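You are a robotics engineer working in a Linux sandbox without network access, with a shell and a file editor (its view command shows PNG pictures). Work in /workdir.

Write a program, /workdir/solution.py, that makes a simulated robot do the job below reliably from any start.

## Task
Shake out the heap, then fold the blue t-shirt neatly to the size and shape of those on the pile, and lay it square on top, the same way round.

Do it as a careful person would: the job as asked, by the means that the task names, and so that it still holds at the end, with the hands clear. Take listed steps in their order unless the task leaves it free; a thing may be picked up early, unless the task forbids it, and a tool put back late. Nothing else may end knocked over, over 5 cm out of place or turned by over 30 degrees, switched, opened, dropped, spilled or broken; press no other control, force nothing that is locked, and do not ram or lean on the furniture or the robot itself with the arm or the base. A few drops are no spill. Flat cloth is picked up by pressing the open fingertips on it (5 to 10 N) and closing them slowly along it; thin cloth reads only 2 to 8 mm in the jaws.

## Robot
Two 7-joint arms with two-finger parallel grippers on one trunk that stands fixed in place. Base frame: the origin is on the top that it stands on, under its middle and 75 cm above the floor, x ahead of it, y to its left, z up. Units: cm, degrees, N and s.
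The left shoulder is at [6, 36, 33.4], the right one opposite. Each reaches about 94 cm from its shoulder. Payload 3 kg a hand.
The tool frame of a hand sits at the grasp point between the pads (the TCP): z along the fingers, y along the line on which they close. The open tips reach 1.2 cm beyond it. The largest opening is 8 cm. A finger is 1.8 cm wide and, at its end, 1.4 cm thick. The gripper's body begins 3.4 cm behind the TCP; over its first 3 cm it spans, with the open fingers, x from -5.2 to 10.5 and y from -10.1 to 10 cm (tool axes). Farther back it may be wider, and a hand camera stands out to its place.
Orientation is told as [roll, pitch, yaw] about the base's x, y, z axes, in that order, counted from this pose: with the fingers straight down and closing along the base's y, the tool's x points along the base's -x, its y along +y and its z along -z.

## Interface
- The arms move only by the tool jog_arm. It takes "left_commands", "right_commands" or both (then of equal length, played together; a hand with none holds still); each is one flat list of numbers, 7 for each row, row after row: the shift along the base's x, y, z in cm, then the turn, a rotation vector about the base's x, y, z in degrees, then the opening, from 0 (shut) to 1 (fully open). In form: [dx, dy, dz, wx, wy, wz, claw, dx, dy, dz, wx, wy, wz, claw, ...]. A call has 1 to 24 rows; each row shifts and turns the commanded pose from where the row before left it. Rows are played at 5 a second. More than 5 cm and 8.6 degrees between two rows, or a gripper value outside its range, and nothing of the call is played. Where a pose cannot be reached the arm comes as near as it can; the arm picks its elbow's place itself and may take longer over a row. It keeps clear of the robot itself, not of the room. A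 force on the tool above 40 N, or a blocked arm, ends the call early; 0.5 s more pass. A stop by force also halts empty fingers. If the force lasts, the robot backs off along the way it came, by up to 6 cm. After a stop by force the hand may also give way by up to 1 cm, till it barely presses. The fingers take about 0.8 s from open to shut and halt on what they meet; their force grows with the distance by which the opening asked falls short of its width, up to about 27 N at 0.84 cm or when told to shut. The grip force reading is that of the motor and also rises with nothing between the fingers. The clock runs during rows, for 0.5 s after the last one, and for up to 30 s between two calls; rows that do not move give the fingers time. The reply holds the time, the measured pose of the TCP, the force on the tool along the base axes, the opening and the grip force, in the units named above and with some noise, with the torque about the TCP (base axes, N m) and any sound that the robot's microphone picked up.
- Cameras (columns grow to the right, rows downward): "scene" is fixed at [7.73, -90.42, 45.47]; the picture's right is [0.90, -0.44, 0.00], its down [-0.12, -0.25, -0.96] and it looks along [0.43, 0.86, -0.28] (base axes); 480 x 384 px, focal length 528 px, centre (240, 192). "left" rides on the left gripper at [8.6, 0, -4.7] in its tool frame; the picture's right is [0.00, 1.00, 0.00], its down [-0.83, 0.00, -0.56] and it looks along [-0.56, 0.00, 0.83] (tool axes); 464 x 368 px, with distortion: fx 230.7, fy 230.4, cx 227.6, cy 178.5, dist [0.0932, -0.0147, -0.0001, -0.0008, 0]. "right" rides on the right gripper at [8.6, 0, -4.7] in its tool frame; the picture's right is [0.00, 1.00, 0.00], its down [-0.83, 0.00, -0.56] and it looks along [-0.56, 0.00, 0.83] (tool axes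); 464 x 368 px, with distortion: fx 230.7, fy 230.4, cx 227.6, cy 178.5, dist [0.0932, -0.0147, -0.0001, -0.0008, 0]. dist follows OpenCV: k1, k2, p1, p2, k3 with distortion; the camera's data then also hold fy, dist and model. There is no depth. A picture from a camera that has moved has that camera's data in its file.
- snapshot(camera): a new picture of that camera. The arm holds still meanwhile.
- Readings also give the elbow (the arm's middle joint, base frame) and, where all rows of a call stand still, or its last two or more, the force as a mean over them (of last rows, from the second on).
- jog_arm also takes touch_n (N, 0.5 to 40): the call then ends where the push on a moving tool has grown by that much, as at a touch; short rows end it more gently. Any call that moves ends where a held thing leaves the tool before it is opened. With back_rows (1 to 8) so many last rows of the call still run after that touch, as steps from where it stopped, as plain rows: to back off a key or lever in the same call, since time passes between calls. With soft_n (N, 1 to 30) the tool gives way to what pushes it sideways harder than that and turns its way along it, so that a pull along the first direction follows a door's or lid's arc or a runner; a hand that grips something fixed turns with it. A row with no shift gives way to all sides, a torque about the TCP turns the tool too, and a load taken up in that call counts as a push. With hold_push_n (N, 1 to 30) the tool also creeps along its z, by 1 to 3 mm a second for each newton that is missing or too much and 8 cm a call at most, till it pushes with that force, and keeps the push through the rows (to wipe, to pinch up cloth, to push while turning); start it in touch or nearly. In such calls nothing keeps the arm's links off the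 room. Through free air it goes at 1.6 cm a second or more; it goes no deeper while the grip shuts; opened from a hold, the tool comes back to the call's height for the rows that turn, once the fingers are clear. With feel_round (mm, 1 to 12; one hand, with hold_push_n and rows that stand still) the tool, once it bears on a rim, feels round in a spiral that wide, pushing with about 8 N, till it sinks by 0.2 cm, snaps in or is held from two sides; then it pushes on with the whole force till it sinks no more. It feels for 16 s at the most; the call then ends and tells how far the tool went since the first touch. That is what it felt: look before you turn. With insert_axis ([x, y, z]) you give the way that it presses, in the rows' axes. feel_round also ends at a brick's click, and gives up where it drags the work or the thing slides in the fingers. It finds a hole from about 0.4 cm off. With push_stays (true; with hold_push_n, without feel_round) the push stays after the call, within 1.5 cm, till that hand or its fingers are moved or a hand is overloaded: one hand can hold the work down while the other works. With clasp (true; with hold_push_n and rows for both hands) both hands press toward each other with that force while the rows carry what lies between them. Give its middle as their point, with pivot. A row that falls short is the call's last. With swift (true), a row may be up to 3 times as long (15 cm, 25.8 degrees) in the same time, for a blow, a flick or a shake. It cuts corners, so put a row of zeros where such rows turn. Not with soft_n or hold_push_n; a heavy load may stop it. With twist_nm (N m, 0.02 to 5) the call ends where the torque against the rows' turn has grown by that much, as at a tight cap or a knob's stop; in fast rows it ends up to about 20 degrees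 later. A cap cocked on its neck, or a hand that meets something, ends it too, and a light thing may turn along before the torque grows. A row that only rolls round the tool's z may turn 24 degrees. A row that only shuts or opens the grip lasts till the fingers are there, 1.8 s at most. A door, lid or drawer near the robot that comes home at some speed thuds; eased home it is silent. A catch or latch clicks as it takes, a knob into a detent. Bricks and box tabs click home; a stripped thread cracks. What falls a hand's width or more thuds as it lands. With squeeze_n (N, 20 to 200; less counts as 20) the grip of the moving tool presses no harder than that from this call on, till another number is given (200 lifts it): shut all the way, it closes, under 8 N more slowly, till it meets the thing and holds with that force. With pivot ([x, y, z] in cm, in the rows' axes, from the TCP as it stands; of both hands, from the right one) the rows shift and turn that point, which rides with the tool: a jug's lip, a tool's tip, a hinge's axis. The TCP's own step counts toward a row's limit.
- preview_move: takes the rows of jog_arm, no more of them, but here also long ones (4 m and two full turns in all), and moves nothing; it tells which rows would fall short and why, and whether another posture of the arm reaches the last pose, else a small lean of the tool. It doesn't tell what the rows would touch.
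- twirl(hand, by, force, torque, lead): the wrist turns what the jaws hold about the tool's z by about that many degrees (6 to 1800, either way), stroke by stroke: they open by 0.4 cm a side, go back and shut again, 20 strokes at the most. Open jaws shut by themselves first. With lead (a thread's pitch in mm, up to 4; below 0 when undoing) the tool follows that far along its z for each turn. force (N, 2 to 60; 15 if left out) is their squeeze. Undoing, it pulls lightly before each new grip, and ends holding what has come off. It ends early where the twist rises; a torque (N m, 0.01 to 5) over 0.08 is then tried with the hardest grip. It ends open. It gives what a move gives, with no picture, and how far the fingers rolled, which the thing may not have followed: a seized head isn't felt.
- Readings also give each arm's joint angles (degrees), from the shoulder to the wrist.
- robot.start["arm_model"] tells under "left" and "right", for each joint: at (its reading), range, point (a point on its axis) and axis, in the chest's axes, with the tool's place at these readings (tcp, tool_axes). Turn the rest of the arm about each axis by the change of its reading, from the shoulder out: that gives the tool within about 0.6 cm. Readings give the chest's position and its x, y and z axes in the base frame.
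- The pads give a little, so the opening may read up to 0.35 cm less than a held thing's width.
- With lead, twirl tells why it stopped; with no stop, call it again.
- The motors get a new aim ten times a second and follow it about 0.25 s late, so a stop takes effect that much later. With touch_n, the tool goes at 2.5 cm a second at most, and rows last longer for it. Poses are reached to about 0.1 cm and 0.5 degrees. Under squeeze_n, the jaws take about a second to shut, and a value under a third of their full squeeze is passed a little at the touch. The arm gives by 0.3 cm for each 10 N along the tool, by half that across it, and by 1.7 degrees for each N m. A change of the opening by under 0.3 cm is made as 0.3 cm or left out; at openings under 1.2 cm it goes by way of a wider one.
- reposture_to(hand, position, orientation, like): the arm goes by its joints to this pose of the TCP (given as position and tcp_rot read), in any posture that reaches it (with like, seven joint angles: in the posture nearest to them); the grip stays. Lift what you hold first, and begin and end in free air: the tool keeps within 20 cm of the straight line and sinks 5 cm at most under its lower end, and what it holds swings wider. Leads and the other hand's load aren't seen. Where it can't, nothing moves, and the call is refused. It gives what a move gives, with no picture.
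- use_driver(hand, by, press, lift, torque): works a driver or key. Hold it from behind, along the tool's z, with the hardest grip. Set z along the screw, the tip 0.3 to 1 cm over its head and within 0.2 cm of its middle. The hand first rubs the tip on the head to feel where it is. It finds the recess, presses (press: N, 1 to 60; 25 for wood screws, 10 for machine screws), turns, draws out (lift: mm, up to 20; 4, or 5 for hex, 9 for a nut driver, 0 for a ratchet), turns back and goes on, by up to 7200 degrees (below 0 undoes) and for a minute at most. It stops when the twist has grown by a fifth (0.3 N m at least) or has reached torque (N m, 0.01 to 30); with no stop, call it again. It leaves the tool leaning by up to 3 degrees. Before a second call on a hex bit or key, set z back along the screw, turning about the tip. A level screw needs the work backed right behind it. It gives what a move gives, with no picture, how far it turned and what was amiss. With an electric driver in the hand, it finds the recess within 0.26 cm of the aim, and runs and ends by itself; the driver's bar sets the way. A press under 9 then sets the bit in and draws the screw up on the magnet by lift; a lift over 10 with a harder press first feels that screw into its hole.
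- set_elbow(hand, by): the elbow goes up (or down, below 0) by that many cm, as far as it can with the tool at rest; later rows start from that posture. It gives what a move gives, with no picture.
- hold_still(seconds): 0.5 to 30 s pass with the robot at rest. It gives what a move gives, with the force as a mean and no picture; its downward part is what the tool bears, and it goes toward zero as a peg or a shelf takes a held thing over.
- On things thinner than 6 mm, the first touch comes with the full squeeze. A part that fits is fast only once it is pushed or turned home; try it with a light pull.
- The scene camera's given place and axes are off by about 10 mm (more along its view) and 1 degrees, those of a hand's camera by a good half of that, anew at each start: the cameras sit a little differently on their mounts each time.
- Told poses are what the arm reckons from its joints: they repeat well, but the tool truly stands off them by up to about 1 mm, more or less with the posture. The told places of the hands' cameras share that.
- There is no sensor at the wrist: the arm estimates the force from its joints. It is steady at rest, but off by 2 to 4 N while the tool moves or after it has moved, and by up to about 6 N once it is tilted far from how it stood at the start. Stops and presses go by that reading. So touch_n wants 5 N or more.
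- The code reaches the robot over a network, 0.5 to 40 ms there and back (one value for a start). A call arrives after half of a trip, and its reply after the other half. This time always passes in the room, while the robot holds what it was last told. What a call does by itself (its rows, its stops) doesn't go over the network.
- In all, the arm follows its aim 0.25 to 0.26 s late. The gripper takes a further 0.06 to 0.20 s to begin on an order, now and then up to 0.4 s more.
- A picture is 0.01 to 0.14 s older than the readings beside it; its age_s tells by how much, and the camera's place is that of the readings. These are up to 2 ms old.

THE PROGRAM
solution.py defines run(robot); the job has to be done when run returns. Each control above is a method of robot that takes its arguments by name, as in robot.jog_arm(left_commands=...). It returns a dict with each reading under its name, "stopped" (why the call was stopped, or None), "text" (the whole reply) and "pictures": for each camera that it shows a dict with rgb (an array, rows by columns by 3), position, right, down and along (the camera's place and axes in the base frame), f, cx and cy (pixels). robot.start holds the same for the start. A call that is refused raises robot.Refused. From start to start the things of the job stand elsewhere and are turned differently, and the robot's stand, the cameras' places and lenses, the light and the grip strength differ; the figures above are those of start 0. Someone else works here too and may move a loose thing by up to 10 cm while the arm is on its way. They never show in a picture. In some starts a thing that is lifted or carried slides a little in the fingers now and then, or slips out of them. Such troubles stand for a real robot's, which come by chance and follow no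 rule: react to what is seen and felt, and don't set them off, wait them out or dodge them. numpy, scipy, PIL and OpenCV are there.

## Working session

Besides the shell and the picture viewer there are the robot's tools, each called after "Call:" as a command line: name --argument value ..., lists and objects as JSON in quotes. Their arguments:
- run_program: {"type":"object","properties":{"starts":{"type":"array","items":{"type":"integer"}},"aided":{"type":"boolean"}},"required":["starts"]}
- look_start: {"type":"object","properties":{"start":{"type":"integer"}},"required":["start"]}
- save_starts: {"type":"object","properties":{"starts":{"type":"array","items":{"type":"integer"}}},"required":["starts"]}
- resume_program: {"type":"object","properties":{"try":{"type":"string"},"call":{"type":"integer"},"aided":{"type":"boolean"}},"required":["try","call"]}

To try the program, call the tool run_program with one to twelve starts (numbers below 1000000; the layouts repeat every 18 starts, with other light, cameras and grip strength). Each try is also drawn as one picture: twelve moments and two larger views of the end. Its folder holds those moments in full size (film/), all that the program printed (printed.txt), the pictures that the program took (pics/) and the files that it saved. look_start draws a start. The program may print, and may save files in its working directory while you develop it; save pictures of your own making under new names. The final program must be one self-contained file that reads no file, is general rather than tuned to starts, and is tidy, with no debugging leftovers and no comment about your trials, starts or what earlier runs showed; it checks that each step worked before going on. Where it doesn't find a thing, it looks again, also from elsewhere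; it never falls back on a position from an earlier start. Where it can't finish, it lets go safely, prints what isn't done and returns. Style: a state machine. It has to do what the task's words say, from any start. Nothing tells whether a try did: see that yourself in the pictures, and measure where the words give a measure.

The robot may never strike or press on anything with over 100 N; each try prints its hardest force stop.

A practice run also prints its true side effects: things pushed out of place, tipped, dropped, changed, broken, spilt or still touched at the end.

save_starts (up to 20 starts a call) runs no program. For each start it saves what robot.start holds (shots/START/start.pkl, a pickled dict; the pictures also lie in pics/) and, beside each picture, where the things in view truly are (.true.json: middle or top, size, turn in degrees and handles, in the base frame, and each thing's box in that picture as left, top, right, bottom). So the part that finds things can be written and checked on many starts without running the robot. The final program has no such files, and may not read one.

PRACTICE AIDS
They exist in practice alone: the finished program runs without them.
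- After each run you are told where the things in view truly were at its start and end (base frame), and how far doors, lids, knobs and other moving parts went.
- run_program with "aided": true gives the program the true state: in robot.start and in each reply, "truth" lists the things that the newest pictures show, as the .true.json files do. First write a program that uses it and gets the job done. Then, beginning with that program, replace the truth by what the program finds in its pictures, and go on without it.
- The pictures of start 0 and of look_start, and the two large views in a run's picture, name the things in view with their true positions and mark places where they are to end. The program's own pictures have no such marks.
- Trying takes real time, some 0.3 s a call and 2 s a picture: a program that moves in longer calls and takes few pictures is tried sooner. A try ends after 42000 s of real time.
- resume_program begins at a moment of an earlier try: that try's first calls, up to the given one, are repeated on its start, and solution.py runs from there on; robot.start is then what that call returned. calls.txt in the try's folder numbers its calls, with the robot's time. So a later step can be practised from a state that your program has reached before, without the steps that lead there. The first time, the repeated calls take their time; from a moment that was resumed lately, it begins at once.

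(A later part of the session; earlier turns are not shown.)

View /workdir/view/a.png

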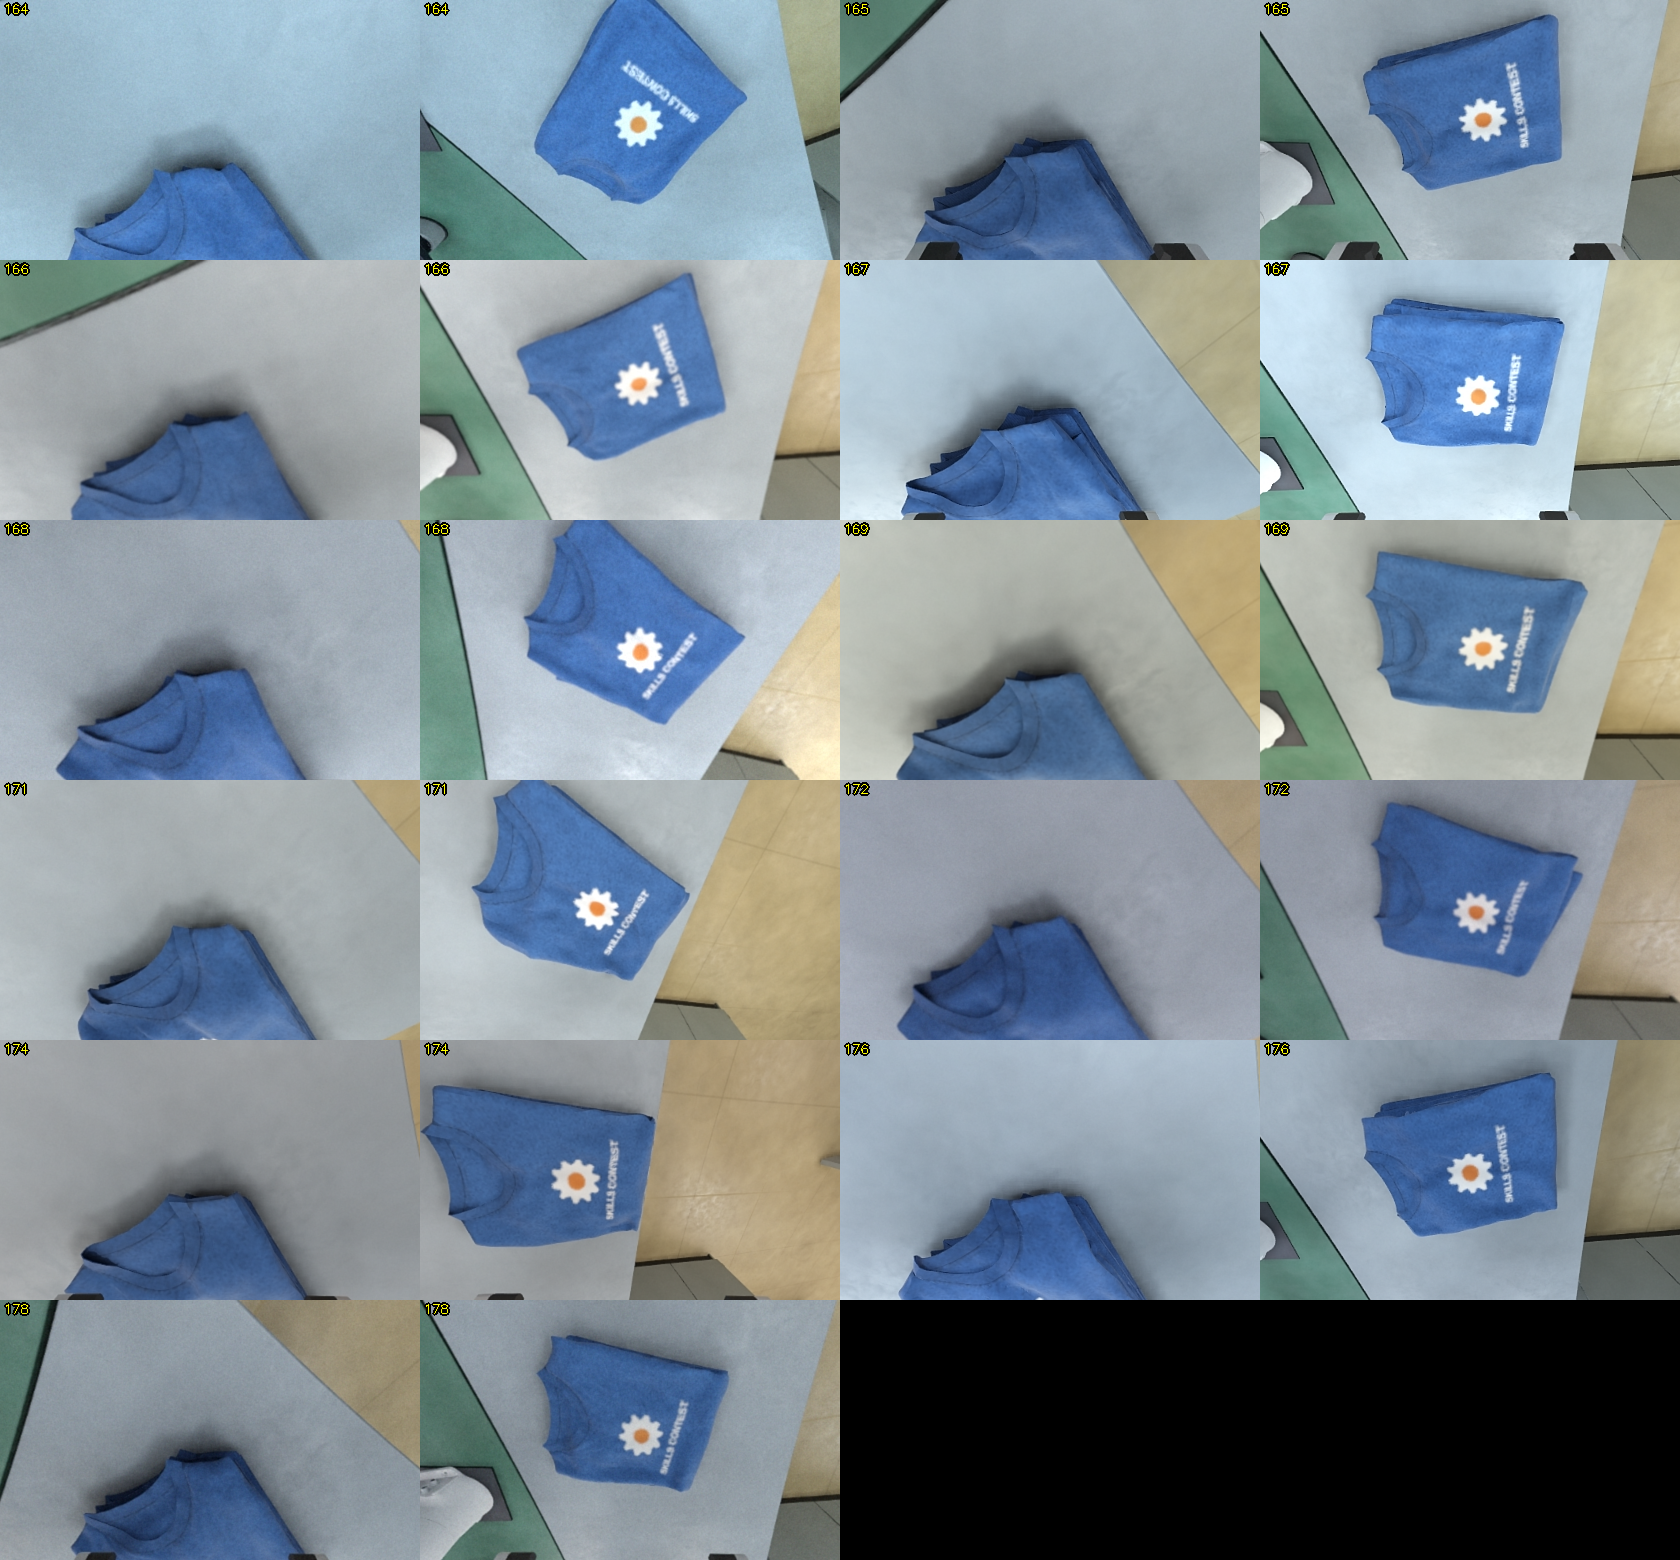

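```bash
cd /workdir; ls; wc -l s/*.py; ls -d */ | head -50; ls tries 2>/dev/null | tail -20
```

```text
__pycache__
pics
runs
s
shots
solution.py
src
start0
tools
view
   366 s/1_arms.py
   328 s/2_vision.py
   136 s/3_pile.py
   543 s/4_job.py
  1373 s/core.py
  1455 s/coredev.py
    82 s/dev.py
    20 s/exp.py
    11 s/spy.py
    22 s/t1.py
     4 s/t2.py
     8 s/t3.py
     9 s/t4.py
  4357 total
__pycache__/
pics/
runs/
s/
shots/
src/
start0/
tools/
view/
```

```bash
cd /workdir; cat s/1_arms.py
```

```text
"""Shake out a heaped t-shirt, fold it like those on the pile and lay it square on top.

The job is a state machine (class Job). The shirt is shaken out, spread by two corners until its
hem lies free, and laid face up by the hem. Its sides and then its lower half are folded under.
Both hands are needed to move the folded shirt, so the pile is slid to where both reach it, the
shirt is drawn onto it and patted down, and the pile is slid back to its place. The left hand's
camera checks every step, and what it shows decides the next one.

Units are cm, degrees and N. Points and directions in the table's plane are complex numbers x + iy.
"""
import contextlib
import itertools
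import math
import re
from collections import Counter, namedtuple

import cv2
import numpy as np
from scipy import ndimage, optimize
from scipy.spatial.transform import Rotation

# The robot
HANDS = ("left", "right")
OTHER = {"left": "right", "right": "left"}
SIDE = {"left": 1, "right": -1}
SHOULDER = {"left": 6 + 36j, "right": 6 - 36j}
SHOULDER_Z = 33.4
HAND_LENGTH = 20.7             # from the wrist to the grasp point
WRIST_OFFSET = 8.8             # from the wrist to the tool's axis
WRIST_SPAN = (26.0, 69.5)      # how near to its shoulder and how far from it a wrist may be
FINGERTIP = 1.2                # beyond the grasp point
WIDE = 8.0                     # the largest opening
REST = {"left": 35 + 52j, "right": 39 - 45j}

# The shirt
SHIRT_LENGTH = 67.5            # from the collar's tips to the hem
HEM_WIDTH = 48.0
COLLAR_WIDTH = 14.7
EMBLEM_DROP = 21.7             # from the collar's tips to the middle of the emblem
PILE_HEIGHT = 3.9
FOLDED_HEIGHT = 2.6
ROUNDING = 1.4 + 1.6j          # what the rounded edges of a folded shirt add to the size of its top

# How far inward and how high a fold's line is lifted, so that what lies beyond it comes under
HEM_LIFT = (22, 14)
SLEEVE_LIFT = (23, 17)
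BOTTOM_LIFT = (33, 26)         # the hem stays on the table, which keeps the side folds shut
FOLD_BULGE = 0.75              # how far a side's fold ends up beyond the line that was held
TAPER = 1.7                    # how much more of each side goes under at the hem than at the shoulder
SKEW = 0.02                    # the slant of the last fold, against the cloth's bias

# Where both arms can work together
WORK_AREA = (10 - 48j, 10 + 35j, 48 + 35j, 62 + 31j, 86 + 30j, 86 - 48j)
SPREAD_Y = -5.0


class Trouble(Exception):
    """A step went wrong; letting go and looking again may mend it."""


class GiveUp(Exception):
    """The job cannot be finished."""


# ---------------------------------------------------------------------------------- geometry

def unit(vector):
    return vector / np.maximum(np.abs(vector), 1e-9)


def heading(vector):
    return np.degrees(np.angle(vector))


def toward(degrees):
    return np.exp(1j * np.radians(degrees))


def wrap(degrees, period=360.0):
    return (degrees + period / 2) % period - period / 2


def azimuth(hand, spot):
    return heading(spot - SHOULDER[hand])


def overreach(hand, spot, z, lean):
    """By how much the wrist would be too near or too far, with the fingers leaning so."""
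    tilt = np.radians(np.abs(lean))
    level, upright = unit(lean) * np.sin(tilt), -np.cos(tilt)
    out = spot - SHOULDER[hand] - HAND_LENGTH * level
    up = z - SHOULDER_Z - HAND_LENGTH * upright
    along = np.real(out * np.conj(level)) + up * upright
    across = np.sqrt(np.maximum(np.abs(out) ** 2 + up ** 2 - along ** 2, 0))
    span = np.hypot(along, across - WRIST_OFFSET)
    return np.maximum(0, np.maximum(WRIST_SPAN[0] - span, span - WRIST_SPAN[1]))


def least_lean(hand, spot, z, floor=0.0):
    """The smallest lean that reaches the spot and keeps the gripper's body above the floor."""
    limit = int(min(90, 20 + 5 * max(0, z - floor - 2)))
    leans = unit(spot - SHOULDER[hand]) * np.array(sorted(range(-min(limit, 40), limit + 1), key=abs))
    return leans[np.argmin(overreach(hand, spot, z, leans))]


def reaches(hand, spot):
    return overreach(hand, spot, 2, least_lean(hand, spot, 2)) < 1.2


def pose(hand, spot, z, yaw, opening, lean=None):
    """A hand's pose: x, y, z, yaw, the fingers' lean toward x and y, and the opening."""
    lean = least_lean(hand, spot, z) if lean is None else complex(lean)
    return np.array([spot.real, spot.imag, z, yaw, lean.real, lean.imag, opening])


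def raised(hand_pose, by):
    return hand_pose + [0, 0, by, 0, 0, 0, 0]


def jaw_yaw(hand, spot, crease):
    """The easier of the two yaws at which the jaws close across this direction."""
    easiest = azimuth(hand, spot) - 20 * SIDE[hand]
    return easiest + wrap(heading(crease) - easiest, 180)


def attitude(hand_pose):
    _, _, _, yaw, lean_x, lean_y, _ = hand_pose
    return (Rotation.from_rotvec([lean_y, -lean_x, 0], degrees=True)
            * Rotation.from_euler("z", yaw, degrees=True))


def share_out(first, second, preferred=bool):
    """Which hand takes which of two spots, or None where they cannot be held together."""
    ways = [{"left": left, "right": right}
            for left, right in sorted([(first, second), (second, first)], key=lambda pair: -pair[0].imag)
            if left.imag - right.imag > -11 and abs(left - right) > 20
            and reaches("left", left) and reaches("right", right)]
    return max(ways, key=preferred, default=None)


# -------------------------------------------------------------------------------------- arms

class Arms:
    """Moves both hands through poses and handles cloth with them."""

    def __init__(self, robot):
        self.robot = robot
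        self.table_z = 0.0
        self.at = {}
        for hand in HANDS:
            spot = complex(*robot.start[hand + "_position"][:2])
            yaw = azimuth(hand, spot) + SIDE[hand] * robot.start[hand + "_joint angles"][6]
            self.at[hand] = pose(hand, spot, 0, yaw, robot.start[hand + "_opening"])
        self.read(robot.start)

    def read(self, reply):
        self.reply = reply
        for hand, now in self.at.items():
            turn = Rotation.from_euler("xyz", reply[hand + "_tcp_rot"], degrees=True)
            x, y, z = turn.apply([0, 0, -1])
            lean = unit(complex(x, y)) * math.degrees(math.acos(np.clip(-z, -1, 1)))
            upright = Rotation.from_rotvec([-lean.imag, lean.real, 0], degrees=True) * turn
            yaw = now[3] + wrap(upright.as_rotvec(degrees=True)[2] - now[3])
            self.at[hand] = np.array([*reply[hand + "_position"], yaw, lean.real, lean.imag, now[6]])

    def spot(self, hand):
        return complex(*self.at[hand][:2])

    def height(self, hand):
        return self.at[hand][2] - self.table_z

    def holds(self, hand):
        return self.at[hand][6] == 0 and self.reply[hand + "_opening"] > 0.1

    def line(self):
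        """The middle, heading and length of the line from the right hand to the left one."""
        left, right = self.spot("left"), self.spot("right")
        return (left + right) / 2, 90 + wrap(heading(left - right) - 90), abs(left - right)

    def shifted(self, hand, by=0j, up=0.0, opening=None):
        goal = self.at[hand] + [by.real, by.imag, up, 0, 0, 0, 0]
        if opening is not None:
            goal[6] = opening
        return goal

    def jog(self, tracks, **options):
        """Makes one call of one pose a row for each hand; returns how many rows were played."""
        commands = {}
        for hand, track in tracks.items():
            rows = commands[hand + "_commands"] = []
            for now, goal in zip([self.at[hand], *track], track):
                shift = goal[:3] - now[:3]
                turn = (attitude(goal) * attitude(now).inv()).as_rotvec(degrees=True)
                size = max(np.linalg.norm(shift) / 4.99, np.linalg.norm(turn) / 8.59)
                if size > 1:
                    commands["swift"] = True
                rows += (np.append(shift, turn) / max(1, size / 3)).tolist()
                rows.append(float(np.clip(goal[6] / WIDE, 0, 1)))
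        try:
            reply = self.robot.jog_arm(**commands, **options)
        except self.robot.Refused as refusal:
            raise Trouble(f"a move was refused: {refusal}") from refusal
        fell_short = re.search(r"as far as the arm can: rows? (\d+)", reply["text"])
        played = int(fell_short[1]) if fell_short else len(track)
        self.at.update({hand: track[played - 1] for hand, track in tracks.items()})
        self.read(reply)
        if reply["stopped"] and "touch_n" not in options:
            raise Trouble(reply["stopped"])
        return played

    def play(self, tracks, **options):
        """Plays one pose a row for each hand, going on after near misses; returns the hands that fell short."""
        done = 0
        while done < len(next(iter(tracks.values()))):
            done += self.jog({hand: track[done:done + 24] for hand, track in tracks.items()}, **options)
            if any(np.linalg.norm((self.at[hand] - track[done - 1])[:3]) > 6 for hand, track in tracks.items()):
                break
        return [hand for hand, track in tracks.items()
                if np.linalg.norm((self.at[hand] - track[-1])[:3]) > 2
                or np.linalg.norm((self.at[hand] - track[-1])[3:6]) > 12]

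    def move(self, *legs, **options):
        """Goes straight from leg to leg. A leg gives poses by hand, and a step or a number of rows."""
        tracks = {hand: [self.at[hand]] for hand in HANDS if any(hand in leg for leg in legs)}
        for leg in legs:
            ways = {hand: leg.get(hand, track[-1]) - track[-1] for hand, track in tracks.items()}
            rows = math.ceil(max(leg.get("rows", 1),
                                 *(np.linalg.norm(way[:3]) / leg.get("step", 12) for way in ways.values()),
                                 *(np.linalg.norm(way[3:6]) / 20 for way in ways.values())))
            for hand, track in tracks.items():
                track += [track[-1] + ways[hand] * (row + 1) / rows for row in range(rows)]
        return self.play({hand: track[1:] for hand, track in tracks.items()}, **options)

    def travel(self, **goals):
        """Takes empty hands through free air, by another posture where the straight way fails."""
        low = {hand: self.shifted(hand, up=14 - self.height(hand)) for hand in goals if self.height(hand) < 12}
        short = self.move(low, goals) if low else self.move(goals)
        for hand, goal in goals.items():
            _, raise_angle, roll = self.reply[hand + "_joint angles"][:3]
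            twisted = abs(roll) > 70 or goal[2] > 30 and abs(roll * math.sin(math.radians(raise_angle))) > 22
            if hand in short or twisted:
                self.reposture(hand, goal, needed=hand in short)

    def reposture(self, hand, goal, needed):
        facing = azimuth(hand, complex(*goal[:2]))
        elbow_up = [-SIDE[hand] * facing, 10, 0, 110, 0, 60, SIDE[hand] * (goal[3] - facing)]
        try:
            reply = self.robot.reposture_to(hand=hand, position=goal[:3].tolist(),
                                            orientation=attitude(goal).as_euler("xyz", degrees=True).tolist(),
                                            like=[float(angle) for angle in elbow_up])
        except self.robot.Refused as refusal:
            if needed:
                raise Trouble(f"the {hand} hand cannot get there: {refusal}") from refusal
        else:
            self.at[hand] = goal
            self.read(reply)

    def rest(self, hand):
        return pose(hand, REST[hand], 40, -20 * SIDE[hand], WIDE)

    def touches(self, leg, force):
        """Goes along a leg until a hand meets something; tells whether one did."""
        self.move(leg, touch_n=force)
        return bool(self.reply["stopped"])

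    def feel_table(self, spot):
        self.travel(left=pose("left", spot, 12, 0, WIDE))
        self.move({"left": pose("left", spot, 2.8, 0, WIDE), "step": 2.5})
        if not self.touches({"left": self.shifted("left", up=-4), "step": 0.2}, 6):
            raise Trouble("the table was not felt")
        self.table_z = self.at["left"][2] - FINGERTIP

    def pinch(self, grips, opening=4.0, thickness=0.8):
        """Presses the open fingertips on the cloth and closes them. grips: (spot, yaw) by hand.

        A hand that has to lean is turned so that both its fingertips still meet the table together.
        """
        down = {}
        for hand, (spot, yaw) in grips.items():
            lean, facing = least_lean(hand, spot, 2), azimuth(hand, spot)
            turn = np.clip(yaw - facing, -160, 160)
            if abs(turn) < 140 and abs(lean * math.sin(math.radians(turn))) > 4:
                turn = math.copysign(math.degrees(math.asin(4 / abs(lean))), turn)
            z = self.table_z + FINGERTIP + thickness + 0.02 * abs(lean)
            down[hand] = pose(hand, spot, z, facing + turn, opening, lean)
        self.travel(**{hand: raised(down[hand], 10) if hand in grips else self.rest(hand) for hand in HANDS})
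        self.move({**{hand: raised(goal, 4) for hand, goal in down.items()}, "step": 4.5}, {**down, "step": 1.05})
        closing = [{hand: self.shifted(hand, opening=width) for hand in grips} for width in (0.7 * opening, 1.5, 0)]
        try:
            self.move({**{hand: self.shifted(hand) for hand in grips}, "rows": 2 + 3 * thickness}, *closing,
                      hold_push_n=7)
        except Trouble:
            self.move({hand: self.shifted(hand, up=0.3, opening=0) for hand in grips}, {"rows": 3})
        self.check_hold(grips)

    def pinch_pair(self, spots, **how):
        """Pinches two spots so that both creases lie along the line between them."""
        course = 90 + wrap(heading(spots["left"] - spots["right"]) - 90)
        self.pinch({"left": (spots["left"], course - 180), "right": (spots["right"], course)}, **how)

    def check_hold(self, hands):
        for hand in hands:
            if not self.holds(hand):
                raise Trouble(f"the {hand} hand holds no cloth")

    def sweep(self, ways, floor=0.0):
        """Takes held cloth through one (spot, height, yaw) a row, leaning the hands as they need."""
        tracks = {}
        for hand, way in ways.items():
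            lean = complex(*self.at[hand][4:6])
            tracks[hand] = []
            for spot, height, yaw in way:
                z = self.table_z + height
                change = least_lean(hand, spot, z, self.table_z + floor) - lean
                lean += unit(change) * min(abs(change), 16)
                tracks[hand].append(pose(hand, spot, z, yaw, 0, lean))
        if any(np.linalg.norm((self.at[hand] - tracks[hand][-1])[:3]) > 8 for hand in self.play(tracks)):
            raise Trouble("the cloth cannot be taken that way")
        self.check_hold(ways)

    def lead(self, stops, steps):
        """Leads each holding hand straight through its (spot, height) stops, at one step a leg."""
        ways = {hand: [(self.spot(hand), self.height(hand), self.at[hand][3])] for hand in stops}
        for leg, step in enumerate(steps):
            moves = {hand: (stops[hand][leg][0] - way[-1][0], stops[hand][leg][1] - way[-1][1])
                     for hand, way in ways.items()}
            rows = max(1, *(math.ceil(math.hypot(abs(by), up) / step) for by, up in moves.values()))
            for hand, (by, up) in moves.items():
                spot, height, yaw = ways[hand][-1]
                ways[hand] += [(spot + by * part, height + up * part, yaw)
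                               for part in np.arange(1, rows + 1) / rows]
        self.sweep({hand: way[1:] for hand, way in ways.items()})

    def carry(self, *stops, floor=0.0):
        """Carries the line between both hands through (middle, heading, length, height, step) stops."""
        now = np.array([*self.line(), (self.height("left") + self.height("right")) / 2])
        twist = {hand: self.at[hand][3] - now[1].real for hand in HANDS}
        ways = {hand: [] for hand in HANDS}
        for *goal, step in stops:
            change = np.abs(goal - now)
            farthest = math.hypot(change[0], change[3]) + (change[2] + math.radians(change[1]) * goal[2]) / 2
            for middle, *rest in np.linspace(now, goal, max(1, math.ceil(farthest / step)) + 1)[1:]:
                course, length, height = np.real(rest)
                for hand in HANDS:
                    ways[hand].append((middle + SIDE[hand] * toward(course) * length / 2, height, course + twist[hand]))
            now = np.array(goal)
        self.sweep(ways, floor)

    def tension(self):
        pull = np.subtract(self.reply["right_force"], self.reply["left_force"]) / 2
        return (complex(*pull[:2]) / toward(self.line()[1])).real

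    def tauten(self, longest):
        """Parts the hands until the cloth between them pulls; returns a length just short of that."""
        while self.tension() < 3 and self.line()[2] < longest:
            apart = toward(self.line()[1]) * (1.3 if self.tension() < 1.5 else 0.7)
            if self.move({hand: self.shifted(hand, SIDE[hand] * apart) for hand in HANDS}):
                break
            longest -= 0.1
        return self.line()[2] - 1 - min(self.tension(), 15) / 6

    def release(self, opening=3.5):
        shut = [hand for hand in HANDS if self.at[hand][6] < 1]
        if shut:
            self.move({hand: self.shifted(hand, opening=opening) for hand in shut},
                      {**{hand: self.shifted(hand, up=6, opening=opening) for hand in shut}, "step": 3})
```

```bash
cd /workdir; cat s/4_job.py
```

```text
# ----------------------------------------------------------------------------------- the job

class Job:
    """The state machine. Each state is a method that returns the next state, or None at the end."""

    VISITS = {"survey": 5, "shake": 20, "spread": 24, "lay_flat": 20, "turn_over": 10, "fold_side": 18,
              "fold_bottom": 8, "fetch_pile": 10, "draw": 10, "take_off": 8, "return_pile": 5, "recover": 30}

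    def __init__(self, robot):
        self.robot = robot
        self.arms = Arms(robot)
        self.visits = Counter()
        self.done = []             # the states that have handled the shirt, in their order
        self.undone = "the shirt does not lie folded on the pile"
        self.resume = self.survey  # where to go on after trouble
        self.camera = None
        self.table = None
        self.size = None           # of a folded shirt: length + i width
        self.home = None           # where the pile belongs
        self.pile = None           # where it is
        self.pile_print = None     # the place of the topmost print, in the pile's axes
        self.pile_height = PILE_HEIGHT
        self.foot_twist = 0.0      # how the lowest shirt, which the fingers push, is turned against the pile
        self.shirt = None
        self.front = None
        self.grips = None          # where the next step takes hold
        self.held = None           # where the last one let go

    def work(self):
        state = self.survey
        try:
            while state:
                state = self.step(state)
        except GiveUp as reason:
            self.wind_up()
            astray = self.home and abs(self.pile.spot - self.home.spot) > 2.3
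            undone = [self.undone, astray and "the pile is not back in its place"]
            print(f"Not done: {' and '.join(filter(None, undone)) or 'the last check'} ({reason}).")

    def step(self, state):
        name = state.__name__
        self.visits[name] += 1
        if self.visits[name] > self.VISITS.get(name, 120):
            raise GiveUp(f"the step '{name}' did not succeed")
        try:
            return state()
        except Trouble:
            self.done.append("trouble")
            return self.recover

    # Looking

    def picture(self, spot, z, yaw=0.0, lean=None):
        self.arms.travel(left=pose("left", spot, z, yaw, WIDE, lean), right=self.arms.rest("right"))
        self.robot.hold_still(seconds=0.5)
        return self.robot.snapshot(camera="left")["pictures"]["left"]

    def overview(self, y=3.0):
        """Two pictures that together show the table from the robot to its far edge."""
        z = 59 + 0.6 * min(y, 0)
        return [self.picture(complex(39, y), z, lean=-24), self.picture(complex(47, y), z - 1, lean=4)]

    def plan(self, pictures, height):
        return Plan(pictures, self.camera, self.arms.table_z + height)

    def spot_pile(self, pictures, within):
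        """Updates the pile's place from its topmost print; tells whether that was seen."""
        expected = self.pile.spot + toward(self.pile.angle) * self.pile_print.spot
        found = self.plan(pictures, self.pile_height).print_near(expected, within)
        if found:
            angle = wrap(found.angle - self.pile_print.angle)
            self.pile = Place(found.spot - toward(angle) * self.pile_print.spot, angle)
        return found is not None

    def find_pile(self):
        for aside, within in ((0, 14), (-12, 22), (12, 30)):
            pictures = self.overview(np.clip(self.pile.spot.imag + aside, -10, 55))
            if self.spot_pile(pictures, within):
                return pictures
        raise GiveUp("the pile is not to be seen")

    def beside_pile(self, pictures, height):
        """The shirt: the largest piece of blue cloth in the pictures that is not the pile."""
        plan = self.plan(pictures, height)
        eye = pictures[-1]["position"]
        foot = rectangle(self.pile, self.size, 2.5)
        top = foot + (foot - complex(*eye[:2])) * self.pile_height / eye[2]
        on_top = (clearance(self.table) < 3) | (GRID.real < 55)
        pieces = blobs(plan.cloth & on_top & ~hull(np.append(foot, top)), 150)
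        return Shirt(pieces[0], plan) if pieces else None

    def find_shirt(self):
        height = 1.5 if self.last_step()[0] == "fold_bottom" else 0.6
        for y in (3, -18, 35):
            self.shirt = self.beside_pile(self.overview(y), height)
            if self.shirt:
                self.front = self.shirt.print and Front(self.shirt.mask, self.shirt.print)
                return
        raise GiveUp("the shirt is not to be seen")

    # Getting ready

    def survey(self):
        """Finds the table, the pile and the heap, and gauges the camera on the pile's print."""
        aside = 6 * (self.visits["survey"] - 1)
        pictures = self.overview(3 - aside) + self.overview(45 + aside)
        self.camera = Camera(np.zeros(6), table_tint(pictures[1]))
        plan = self.plan(pictures, 0)
        surface = blobs(ndimage.binary_opening(plan.grey, iterations=8), 1500)
        prints = self.plan(pictures[::-1], PILE_HEIGHT).prints()
        piles = [found for piece in blobs(plan.cloth, 700) for found in prints if sample(piece, found.spot)]
        if not surface or not piles:
            return self.survey
        self.table = hull(GRID[surface[0]])
        free = clearance(plan.cloth | ~self.table) * (np.abs(np.abs(GRID - SHOULDER["left"]) - 55) < 15)
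        self.arms.feel_table(GRID.flat[np.argmax(free)])

        emblem = piles[0].spot
        yaws = azimuth("left", emblem) + np.array([-75, 0, 75])
        close = [self.picture(emblem - toward(yaw) * 6, 34, yaw) for yaw in yaws]
        mount = fit_mount(pictures + close, self.camera.grey, emblem, self.arms.table_z + PILE_HEIGHT)
        self.camera = Camera(mount, self.camera.grey)
        plans = [self.plan([picture], PILE_HEIGHT) for picture in close + pictures]
        found = plans[1].print_near(emblem, 6) or piles[0]
        top = np.all([plan.cloth | ~plan.seen for plan in plans], axis=0) & (np.abs(GRID - emblem) < 30)
        pieces = blobs(top, 700)
        if not pieces:
            return self.survey
        front = Front(pieces[0], found)
        length = EMBLEM_DROP + front.length - front.emblem.real
        self.size = complex(length, front.packet()[1].imag) + ROUNDING
        self.pile_print = Place(EMBLEM_DROP - length / 2, 0.0)
        self.home = self.pile = Place(found.spot - toward(found.angle) * self.pile_print.spot, found.angle)
        self.shirt = self.beside_pile(pictures[:2], 2)
        return self.make_room

    def make_room(self):
        """Slides the pile aside where it lies in the way of the spread shirt."""
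        self.resume = self.make_room
        area = polygon(WORK_AREA)
        gap, overhang = clearance(area) - clearance(~area), clearance(self.table)
        corners = rectangle(Place(0, 0), self.size)
        rim = np.linspace(corners, np.roll(corners, 1), 2, endpoint=False).ravel()

        def miss(place):
            spots = [place.spot + toward(place.angle) * point for point in rim]
            return np.sqrt(np.maximum(0, 3 - sample(gap, spots).min(axis=0)) / 4
                           + (sample(overhang, spots).max(axis=0) / 10) ** 2
                           + (np.maximum(0, place.spot.real - 68) / 16) ** 2 + ((place.angle - 5) / 80) ** 2)

        if gap[polygon(rectangle(self.pile, self.size))].min() < -1:
            self.slide_pile(Place(complex(min(self.pile.spot.real, 70), 52), 0.0), miss)
        return self.assess

    # Deciding what the shirt needs

    def assess(self):
        self.resume = self.assess
        self.find_shirt()
        if "shake" not in self.done:
            return self.shake
        if self.is_folded(1.15):
            return self.fetch_pile
        return self.next_fold() or self.next_by_hem() or self.next_spread() or self.shake

    def misses(self):
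        """How many steps in a row have just gone wrong."""
        return len(list(itertools.takewhile(lambda name: name == "trouble", reversed(self.done))))

    def last_step(self):
        """The last step that handled the shirt to its end, and how many times in a row it did."""
        for name, times in itertools.groupby(name for name in reversed(self.done) if name != "trouble"):
            return name, len(list(times))
        return None, 0

    def is_folded(self, limit):
        front = self.front
        return front and self.misses() < 3 and front.collar_shows(3.2) and front.flaw(self.size) < limit

    def next_fold(self):
        """The next state for a shirt that lies face up, smooth and straight."""
        front = self.front
        if not front or self.misses() >= 3:
            return None
        folded = {side: front.folded(side) for side in (1, -1)}
        leeway = 2.5 if any(folded.values()) else min(2.0, 1.3 + 0.1 * self.visits["lay_flat"])
        if (not front.collar_shows(leeway) or abs(heading(front.axis)) > 12
                or abs(front.length - front.emblem.real - SHIRT_LENGTH + EMBLEM_DROP) > 1.4 * leeway):
            return None
        half = self.size.imag / 2 - FOLD_BULGE
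        lines, middles = {}, {}
        for side in folded:
            lines[side], stray = front.edge_line(side, 7 if folded[side] else 36, front.length - 4)
            middles[side] = lines[side](front.length) - side * (half - TAPER if folded[side] else HEM_WIDTH / 2)
            if stray > 0.8 * leeway:
                return None
        middle = (middles[1] + middles[-1]) / 2
        if max(abs(middles[1] - middles[-1]), abs(middle)) > 1.6 * leeway:
            return None

        if all(folded.values()):
            level = self.size.real + 0.4
            slope = (lines[1][1] + lines[-1][1]) / 2 + SKEW
            self.grips = share_out(*(front.spot(complex(level - side * slope * half, lines[side](level) - side * 2))
                                     for side in folded))
            return self.fold_bottom if self.grips else None

        side = min((side for side in folded if not folded[side]), key=lambda side: side * front.neck.imag)
        at_shoulder = side * half + ((lines[-side](6) + side * half) / 2 if folded[-side] else 0)
        at_hem = side * (half - TAPER) + (middles[-side] if folded[-side] else middle)
        far, near = HANDS[::side]
        self.grips = {far: front.spot(complex(front.bottom(at_hem) - 3, at_hem)),
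                      near: front.spot(complex(6, at_shoulder))}
        return self.fold_side if abs(self.grips[near].imag) < 18.5 and reaches(far, self.grips[far]) else None

    def next_by_hem(self):
        """The next state for a shirt whose hem can be made out, unless it was just laid by that."""
        shirt, (name, times) = self.shirt, self.last_step()
        if name not in ("spread", "turn_over", "lay_flat") or self.misses() >= 3:
            return None
        if name == "lay_flat" and (times >= 3 or shirt.upright()):
            return None
        hems = (shirt.hanging_hem() if name == "spread" else []) + shirt.free_hem()
        if shirt.print and shirt.area > 2000:
            hems += shirt.hem_toward(shirt.print.angle)
        if name == "turn_over" and shirt.area > 1300:
            hems += shirt.hem_toward(-90)
        for hem in hems:
            self.grips = share_out(*(spot + self.misses() * shirt.inward(spot) for spot in hem), shirt.hangs_facing)
            if self.grips and np.abs(np.subtract.outer(hem, self.held)).min(axis=1).max() > 12:
                return self.lay_flat
        return None

    def next_spread(self):
        """The next state for a shirt that has two far corners to be spread by."""
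        shirt, (name, times) = self.shirt, self.last_step()
        if self.misses() >= 3:
            return None
        if name == "shake" and shirt.length() > 62:
            corners = shirt.ends()
        elif name == "spread" and times < 4:
            corners = shirt.sleeves()
        elif name == "lay_flat" and shirt.upright() and "shake" in self.done[-9:]:
            corners = shirt.across(20)
        else:
            return None
        self.grips = share_out(*(shirt.grip(corner, self.misses()) for corner in corners))
        if not self.grips:
            return None
        return self.turn_over if name != "shake" and shirt.hangs_facing(self.grips) else self.spread

    # Opening the shirt out

    def let_go(self, step, opening):
        self.held = [self.arms.spot(hand) for hand in HANDS]
        self.arms.release(opening)
        self.done.append(step)
        return self.assess

    def shake(self):
        """Lifts the shirt clear by one hand, shakes it and trails it out, which bares its lowest corner.

        It counts as shaken out once it has hung from such a corner; until then it is only loosened.
        """
        arms, shirt = self.arms, self.shirt
        middle = shirt.spots.mean()
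        corners = sorted(shirt.corners, key=lambda corner: -abs(corner - middle))
        trailed = self.last_step()[0] in ("loosen", "shake")
        if trailed:
            corners.insert(0, min(shirt.ends(), key=np.real))
        options = [(hand, corner) for corner in corners for hand in ("right", "left")
                   if reaches(hand, shirt.grip(corner))]
        if not options:
            raise GiveUp("the shirt is out of reach")
        hand, corner = options[2 * (self.misses() // 2) % len(options)]
        spot = shirt.grip(corner, self.misses() % 2)
        arms.pinch({hand: (spot, jaw_yaw(hand, spot, shirt.inward(corner)))}, 5, 1.1 if trailed else 1.6)
        self.trail(hand)
        return self.let_go("shake" if shirt.length() > 56 else "loosen", 5)

    def trail(self, hand):
        arms = self.arms
        above, tail, head = (complex(x, y * SIDE[hand]) for x, y in ((44, 6), (24, -17), (77, 30)))
        shakes = [(above - 5 * way, 81 + 4 * way) for way in (-1, 1, -1, 1)]
        lift = [((arms.spot(hand) + above) / 2, max(40, arms.height(hand))), (above, 84)]
        arms.lead({hand: lift + shakes}, [10, 10, 14, 14, 14, 14])
        arms.lead({hand: [(tail, 80), (tail, 74), (head - 4 * unit(head - tail), 7), (head, 3.5)]}, [7, 2, 8, 4])

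    def hold_up(self):
        """Lifts the shirt by two corners and draws it taut; returns the distance between the hands."""
        arms = self.arms
        arms.pinch_pair(self.grips, opening=5, thickness=1.1)
        middle, course, length = arms.line()
        length = min(length - 2, 68)
        arms.carry((middle, course, length, 18, 8), (complex(60, SPREAD_Y), 90, length, 60, 10))
        return arms.tauten(77)

    def spread(self):
        """Holds the shirt up by two corners and lays it down toward the robot."""
        length = self.hold_up()
        end = 37 if self.last_step()[0] == "shake" else 31
        self.arms.carry(*((complex(x, SPREAD_Y), 90, length, height, step)
                          for x, height, step in ((85, 57, 8), (85, 54, 2), (end + 4, 8, 7), (end, 4.5, 4))))
        return self.let_go("spread", 5)

    def turn_over(self):
        """Holds the shirt up by its sleeves and sets the hem down end on, so that the hands change sides."""
        length = min(self.hold_up(), 57)
        self.arms.carry((54 - 8j, 70, length, 59, 9), (50 - 12j, 0, length, 56, 8), (50 - 12j, 0, length, 53, 1),
                        (51 + 13j, 0, length, 29, 6), (51 + 13j, 0, length, 8, 6))
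        return self.let_go("turn_over", 5)

    def lay_flat(self):
        """Lets the shirt hang by its hem and lays it out with the collar toward the robot."""
        arms = self.arms
        arms.pinch_pair(self.grips)
        middle, course, length = arms.line()
        arms.carry(((middle + 45) / 2, (course + 90) / 2, length, 35, 10), (34, 90, length, 69, 10))
        if length < HEM_WIDTH - 5:
            length = arms.tauten(HEM_WIDTH - 3)
        arms.carry(*((x, 90, length, height, step) for x, height, step in
                     ((12.5, 68, 5.5), (13, 66.5, 1), (18.5, 62, 4), (73, 7, 7), (78.5, 2.5, 4))))
        return self.let_go("lay_flat", 3.5)

    # Folding

    def peel(self, inward, lifts, stretch):
        """Folds under what lies beyond the held line.

        The line is lifted inward until the flap hangs, and is laid back where it was, on the flap.
        lifts: how far inward and how high, by hand.
        """
        arms = self.arms
        _, course, length = arms.line()
        along = toward(course)
        stops = {}
        for hand, (far, high) in lifts.items():
            start = arms.spot(hand) + SIDE[hand] * along * stretch / 2
            low = arms.height(hand) + 0.6
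            stops[hand] = [(start + inward * by, height) for by, height in
                           ((0.4 * far, 0.7 * high), (far, high), (far - 1, high - 0.5), (2.5, low + 1.3), (0, low))]
        higher = max(HANDS, key=lambda hand: lifts[hand][1])
        for leg, ((spot, height), (other, other_height)) in enumerate(zip(stops[higher], stops[OTHER[higher]])):
            aside = ((spot - other) / along).imag
            ahead = math.sqrt((length + stretch) ** 2 - aside ** 2 - (height - other_height) ** 2)
            stops[higher][leg] = other + along * complex(SIDE[higher] * ahead, aside), height
        arms.lead(stops, [6, 6, 0.4, 4.5, 2])

    def fold_side(self):
        far = max(HANDS, key=lambda hand: self.grips[hand].real)
        self.arms.pinch_pair(self.grips)
        self.peel(-1j * SIDE[far] * self.front.axis, {far: HEM_LIFT, OTHER[far]: SLEEVE_LIFT}, 1.5)
        return self.let_go("fold_side", 3.5)

    def fold_bottom(self):
        self.arms.pinch_pair(self.grips, thickness=1.1)
        self.peel(1j * toward(self.arms.line()[1]), dict.fromkeys(HANDS, BOTTOM_LIFT), 0.5)
        return self.let_go("fold_bottom", 3.5)

    # Laying the shirt on the pile

    def slide_pile(self, goal, miss, bare=True):
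        """Slides the pile toward the goal until its miss is under 1; tells whether that was reached."""
        shirt = self.shirt.mask if bare and self.shirt else np.zeros(GRID.shape, bool)
        route = Route(self.size, self.table, shirt, bare)
        for _ in range(14):
            if miss(self.pile) < 1:
                break
            move = route.first_move(turned(self.pile, self.foot_twist), turned(goal, self.foot_twist),
                                    lambda foot: miss(turned(foot, -self.foot_twist)))
            if move is None:
                break
            pushing = isinstance(move, Push)
            with contextlib.suppress(Trouble):
                (self.push_pile if pushing else self.drag_pile)(move)
            self.find_pile()
            if pushing and move.length > 5 and abs(move.place().spot - self.pile.spot) < 3:
                self.foot_twist += 0.8 * (np.clip(move.place().angle - self.pile.angle, -5, 5) - self.foot_twist)
        return miss(self.pile) < 1

    def push_pile(self, push):
        arms = self.arms
        hand, slant = STANCES[push.stances().argmax()]
        yaw = jaw_yaw(hand, *push.fingers(0.5))
        z = arms.table_z + PUSH_HEIGHT + 0.022 * abs(slant)

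        def at(part, back=0.0):
            spot, facing = push.fingers(part, back)
            return pose(hand, spot, z, yaw + push.swing * (part - 0.5), 0 if slant else WIDE,
                        complex(PUSH_LEAN, slant) * facing)

        arms.travel(**{hand: raised(at(0, 3), 13), OTHER[hand]: arms.rest(OTHER[hand])})
        arms.move({hand: raised(at(0, 3), 6), "step": 3.5})
        if arms.touches({hand: raised(at(0, 3), 1), "step": 1}, 12):
            raise Trouble("something is under the fingers")
        arms.move({hand: at(0, 3)}, {hand: at(0), "step": 1.5})
        self.pile = push.place(0.5)
        arms.move(*({hand: at(part)} for part in np.linspace(0, 1, 2 + int(push.length / 3))[1:]))
        self.pile = push.place(1)
        arms.move({hand: at(1, 3), "step": 2})

    def drag_pile(self, place):
        arms = self.arms
        on_top = pose("left", self.pile.spot, arms.table_z + PILE_HEIGHT + FINGERTIP + 0.6,
                      azimuth("left", self.pile.spot), WIDE)
        arms.travel(left=raised(on_top, 8), right=arms.rest("right"))
        arms.move({"left": on_top, "step": 2.5})
        arms.move({"left": arms.shifted("left"), "rows": 6},
                  {"left": arms.shifted("left", place.spot - self.pile.spot), "step": 1.5}, hold_push_n=12)
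        self.pile = place

    def fetch_pile(self):
        """Brings the pile in line beyond the folded shirt, where both hands reach across it."""
        self.resume = self.fetch_pile
        packet, size, _ = self.front.packet()
        untouched = self.pile is self.home
        self.find_pile()
        if untouched:
            self.home = self.pile
        berth = Place(packet.spot + toward(packet.angle) * ((size.real + self.size.real) / 2 + 3), packet.angle)
        miss = off_by(berth, 1.7, 3, 7)
        self.slide_pile(berth, miss)
        return self.draw if miss(self.pile) < 2 else self.fetch_pile

    def draw(self):
        """Takes the folded shirt by the corners of its lower fold and draws it onto the pile."""
        arms = self.arms
        self.resume = self.draw
        self.find_shirt()
        if not self.is_folded(1.6):
            return self.make_room
        packet, size, _ = self.front.packet()
        corner = size / 2 - (3 + 2.5j)
        arms.pinch_pair({"left": packet.spot + toward(packet.angle) * corner,
                         "right": packet.spot + toward(packet.angle) * corner.conjugate()}, opening=5, thickness=1.4)
        self.resume = self.inspect
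        middle, course, length = arms.line()
        axis, square, length = toward(self.pile.angle), self.pile.angle + 90, length + 0.5
        end = self.pile.spot + axis * (corner.real - 0.7)
        arms.carry((middle - 3 * axis, course, length, 11, 4), (middle - 2 * axis, course, length, 18, 4),
                   *((end - short * axis, square, length, height, step) for short, height, step in
                     ((17, 20, 3.5), (10, 19, 3), (3.5, 12.5, 3), (0, 9.2, 2))), floor=PILE_HEIGHT)
        self.let_go("draw", 4.5)
        return self.pat

    def pat(self):
        """Pats the middle of the shirt down, where it may stand hollow."""
        arms = self.arms
        spots = self.pile.spot + toward(self.pile.angle) * np.array([-3, 4, 11])
        z = arms.table_z + PILE_HEIGHT + FOLDED_HEIGHT / 2 + FINGERTIP
        pats = [pose("left", spot, z, azimuth("left", spot), WIDE) for spot in spots]
        arms.travel(left=raised(pats[0], 9), right=arms.rest("right"))
        arms.move(*({"left": raised(down, up), "step": 2.5} for down in pats for up in (5, 0, 0, 5)))
        return self.inspect

    def view_top(self):
        """The outline of the pile with the shirt on it, as two close pictures agree on it, and its height."""
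        spot, angle = self.pile
        pictures = [self.picture(spot - 14 * toward(angle), 48, angle), self.picture(spot + 10j, 46, -90)]
        height = PILE_HEIGHT + FOLDED_HEIGHT / 2
        plans = [self.plan([picture], height) for picture in pictures]
        prints = [plan.print_near(spot, 14) for plan in plans]
        if not all(prints):
            return None, None
        slants = [(complex(*picture["position"][:2]) - found.spot) / (picture["position"][2] - height)
                  for picture, found in zip(pictures, prints)]
        rise = ((prints[1].spot - prints[0].spot) / (slants[0] - slants[1])).real
        top = (np.all([plan.cloth | ~plan.seen for plan in plans], axis=0)
               & np.any([plan.cloth for plan in plans], axis=0) & (np.abs(GRID - spot) < 35))
        return Front(blobs(top, 0)[0], Place(prints[0].spot + rise * slants[0], prints[0].angle)), height + rise

    def inspect(self):
        """Checks that the shirt lies flat, neat and square on the pile."""
        top, height = self.view_top()
        if not top or height < PILE_HEIGHT + 1 or not top.collar_shows(3.2):
            return self.take_off
        hollow = (height - PILE_HEIGHT) / (1.7 * FOLDED_HEIGHT)
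        worst = max(top.flaw(self.size), top.overhang(self.pile, self.size), hollow)
        if worst > min(1.25, 1 + 0.08 * self.done.count("draw")):
            return self.take_off
        self.pile = Place(top.packet()[0].spot, self.pile.angle)
        self.pile_print, self.pile_height = relative(top.print, self.pile), height
        self.undone = None
        return self.return_pile

    def take_off(self):
        """Takes a shirt that lies badly on the pile off again, to fold it anew."""
        arms = self.arms
        self.resume = self.take_off
        plan = self.plan(self.overview(), PILE_HEIGHT)
        pieces = blobs(plan.cloth & polygon(WORK_AREA), 150)
        if not pieces:
            raise GiveUp("the shirt is not to be seen")
        cloth = Shirt(min(pieces, key=lambda piece: GRID[piece].real.min()), plan)
        spot = cloth.grip(cloth.tip(-1), 1 + self.misses())
        arms.pinch({"right": (spot, azimuth("right", spot))}, 4, PILE_HEIGHT + 2)
        arms.lead({"right": [(spot + 5, 40), (44 - 6j, 84), (38 - 25j, 80), (34 - 25j, 12)]}, [4, 8, 6, 7])
        self.let_go("take_off", 5)
        self.resume = self.make_room
        self.find_pile()
        return self.make_room

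    def return_pile(self):
        self.resume = self.return_pile
        if not self.slide_pile(self.home, off_by(self.home, 2.3, 2.3, 9), bare=False):
            raise GiveUp("the pile cannot be slid there")
        top, _ = self.view_top()
        self.arms.travel(**{hand: self.arms.rest(hand) for hand in HANDS})
        if not top or top.flaw(self.size) > 1.3:
            self.undone = "the shirt does not lie square on the pile"
            raise GiveUp("it shifted while the pile was slid back")
        return None

    # After trouble

    def recover(self):
        """Lays down what is still held, lets go and takes the job up again."""
        arms = self.arms
        holding = [hand for hand in HANDS if arms.holds(hand)]
        if holding and self.misses() < 3:
            if len(holding) == 1 and arms.height(holding[0]) > 30:
                empty = OTHER[holding[0]]
                arms.travel(**{empty: arms.rest(empty)})
                self.trail(holding[0])
                self.done.append("shake")
            else:
                arms.lead({hand: [(arms.spot(hand), min(arms.height(hand), 8))] for hand in holding}, [4])
        arms.release(5)
        return self.resume

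    def wind_up(self):
        """Lets go and takes the hands clear."""
        try:
            self.arms.release(5)
            self.arms.travel(**{hand: self.arms.rest(hand) for hand in HANDS})
        except Trouble as trouble:
            print(f"The hands could not be taken clear ({trouble}).")


def run(robot):
    Job(robot).work()
```

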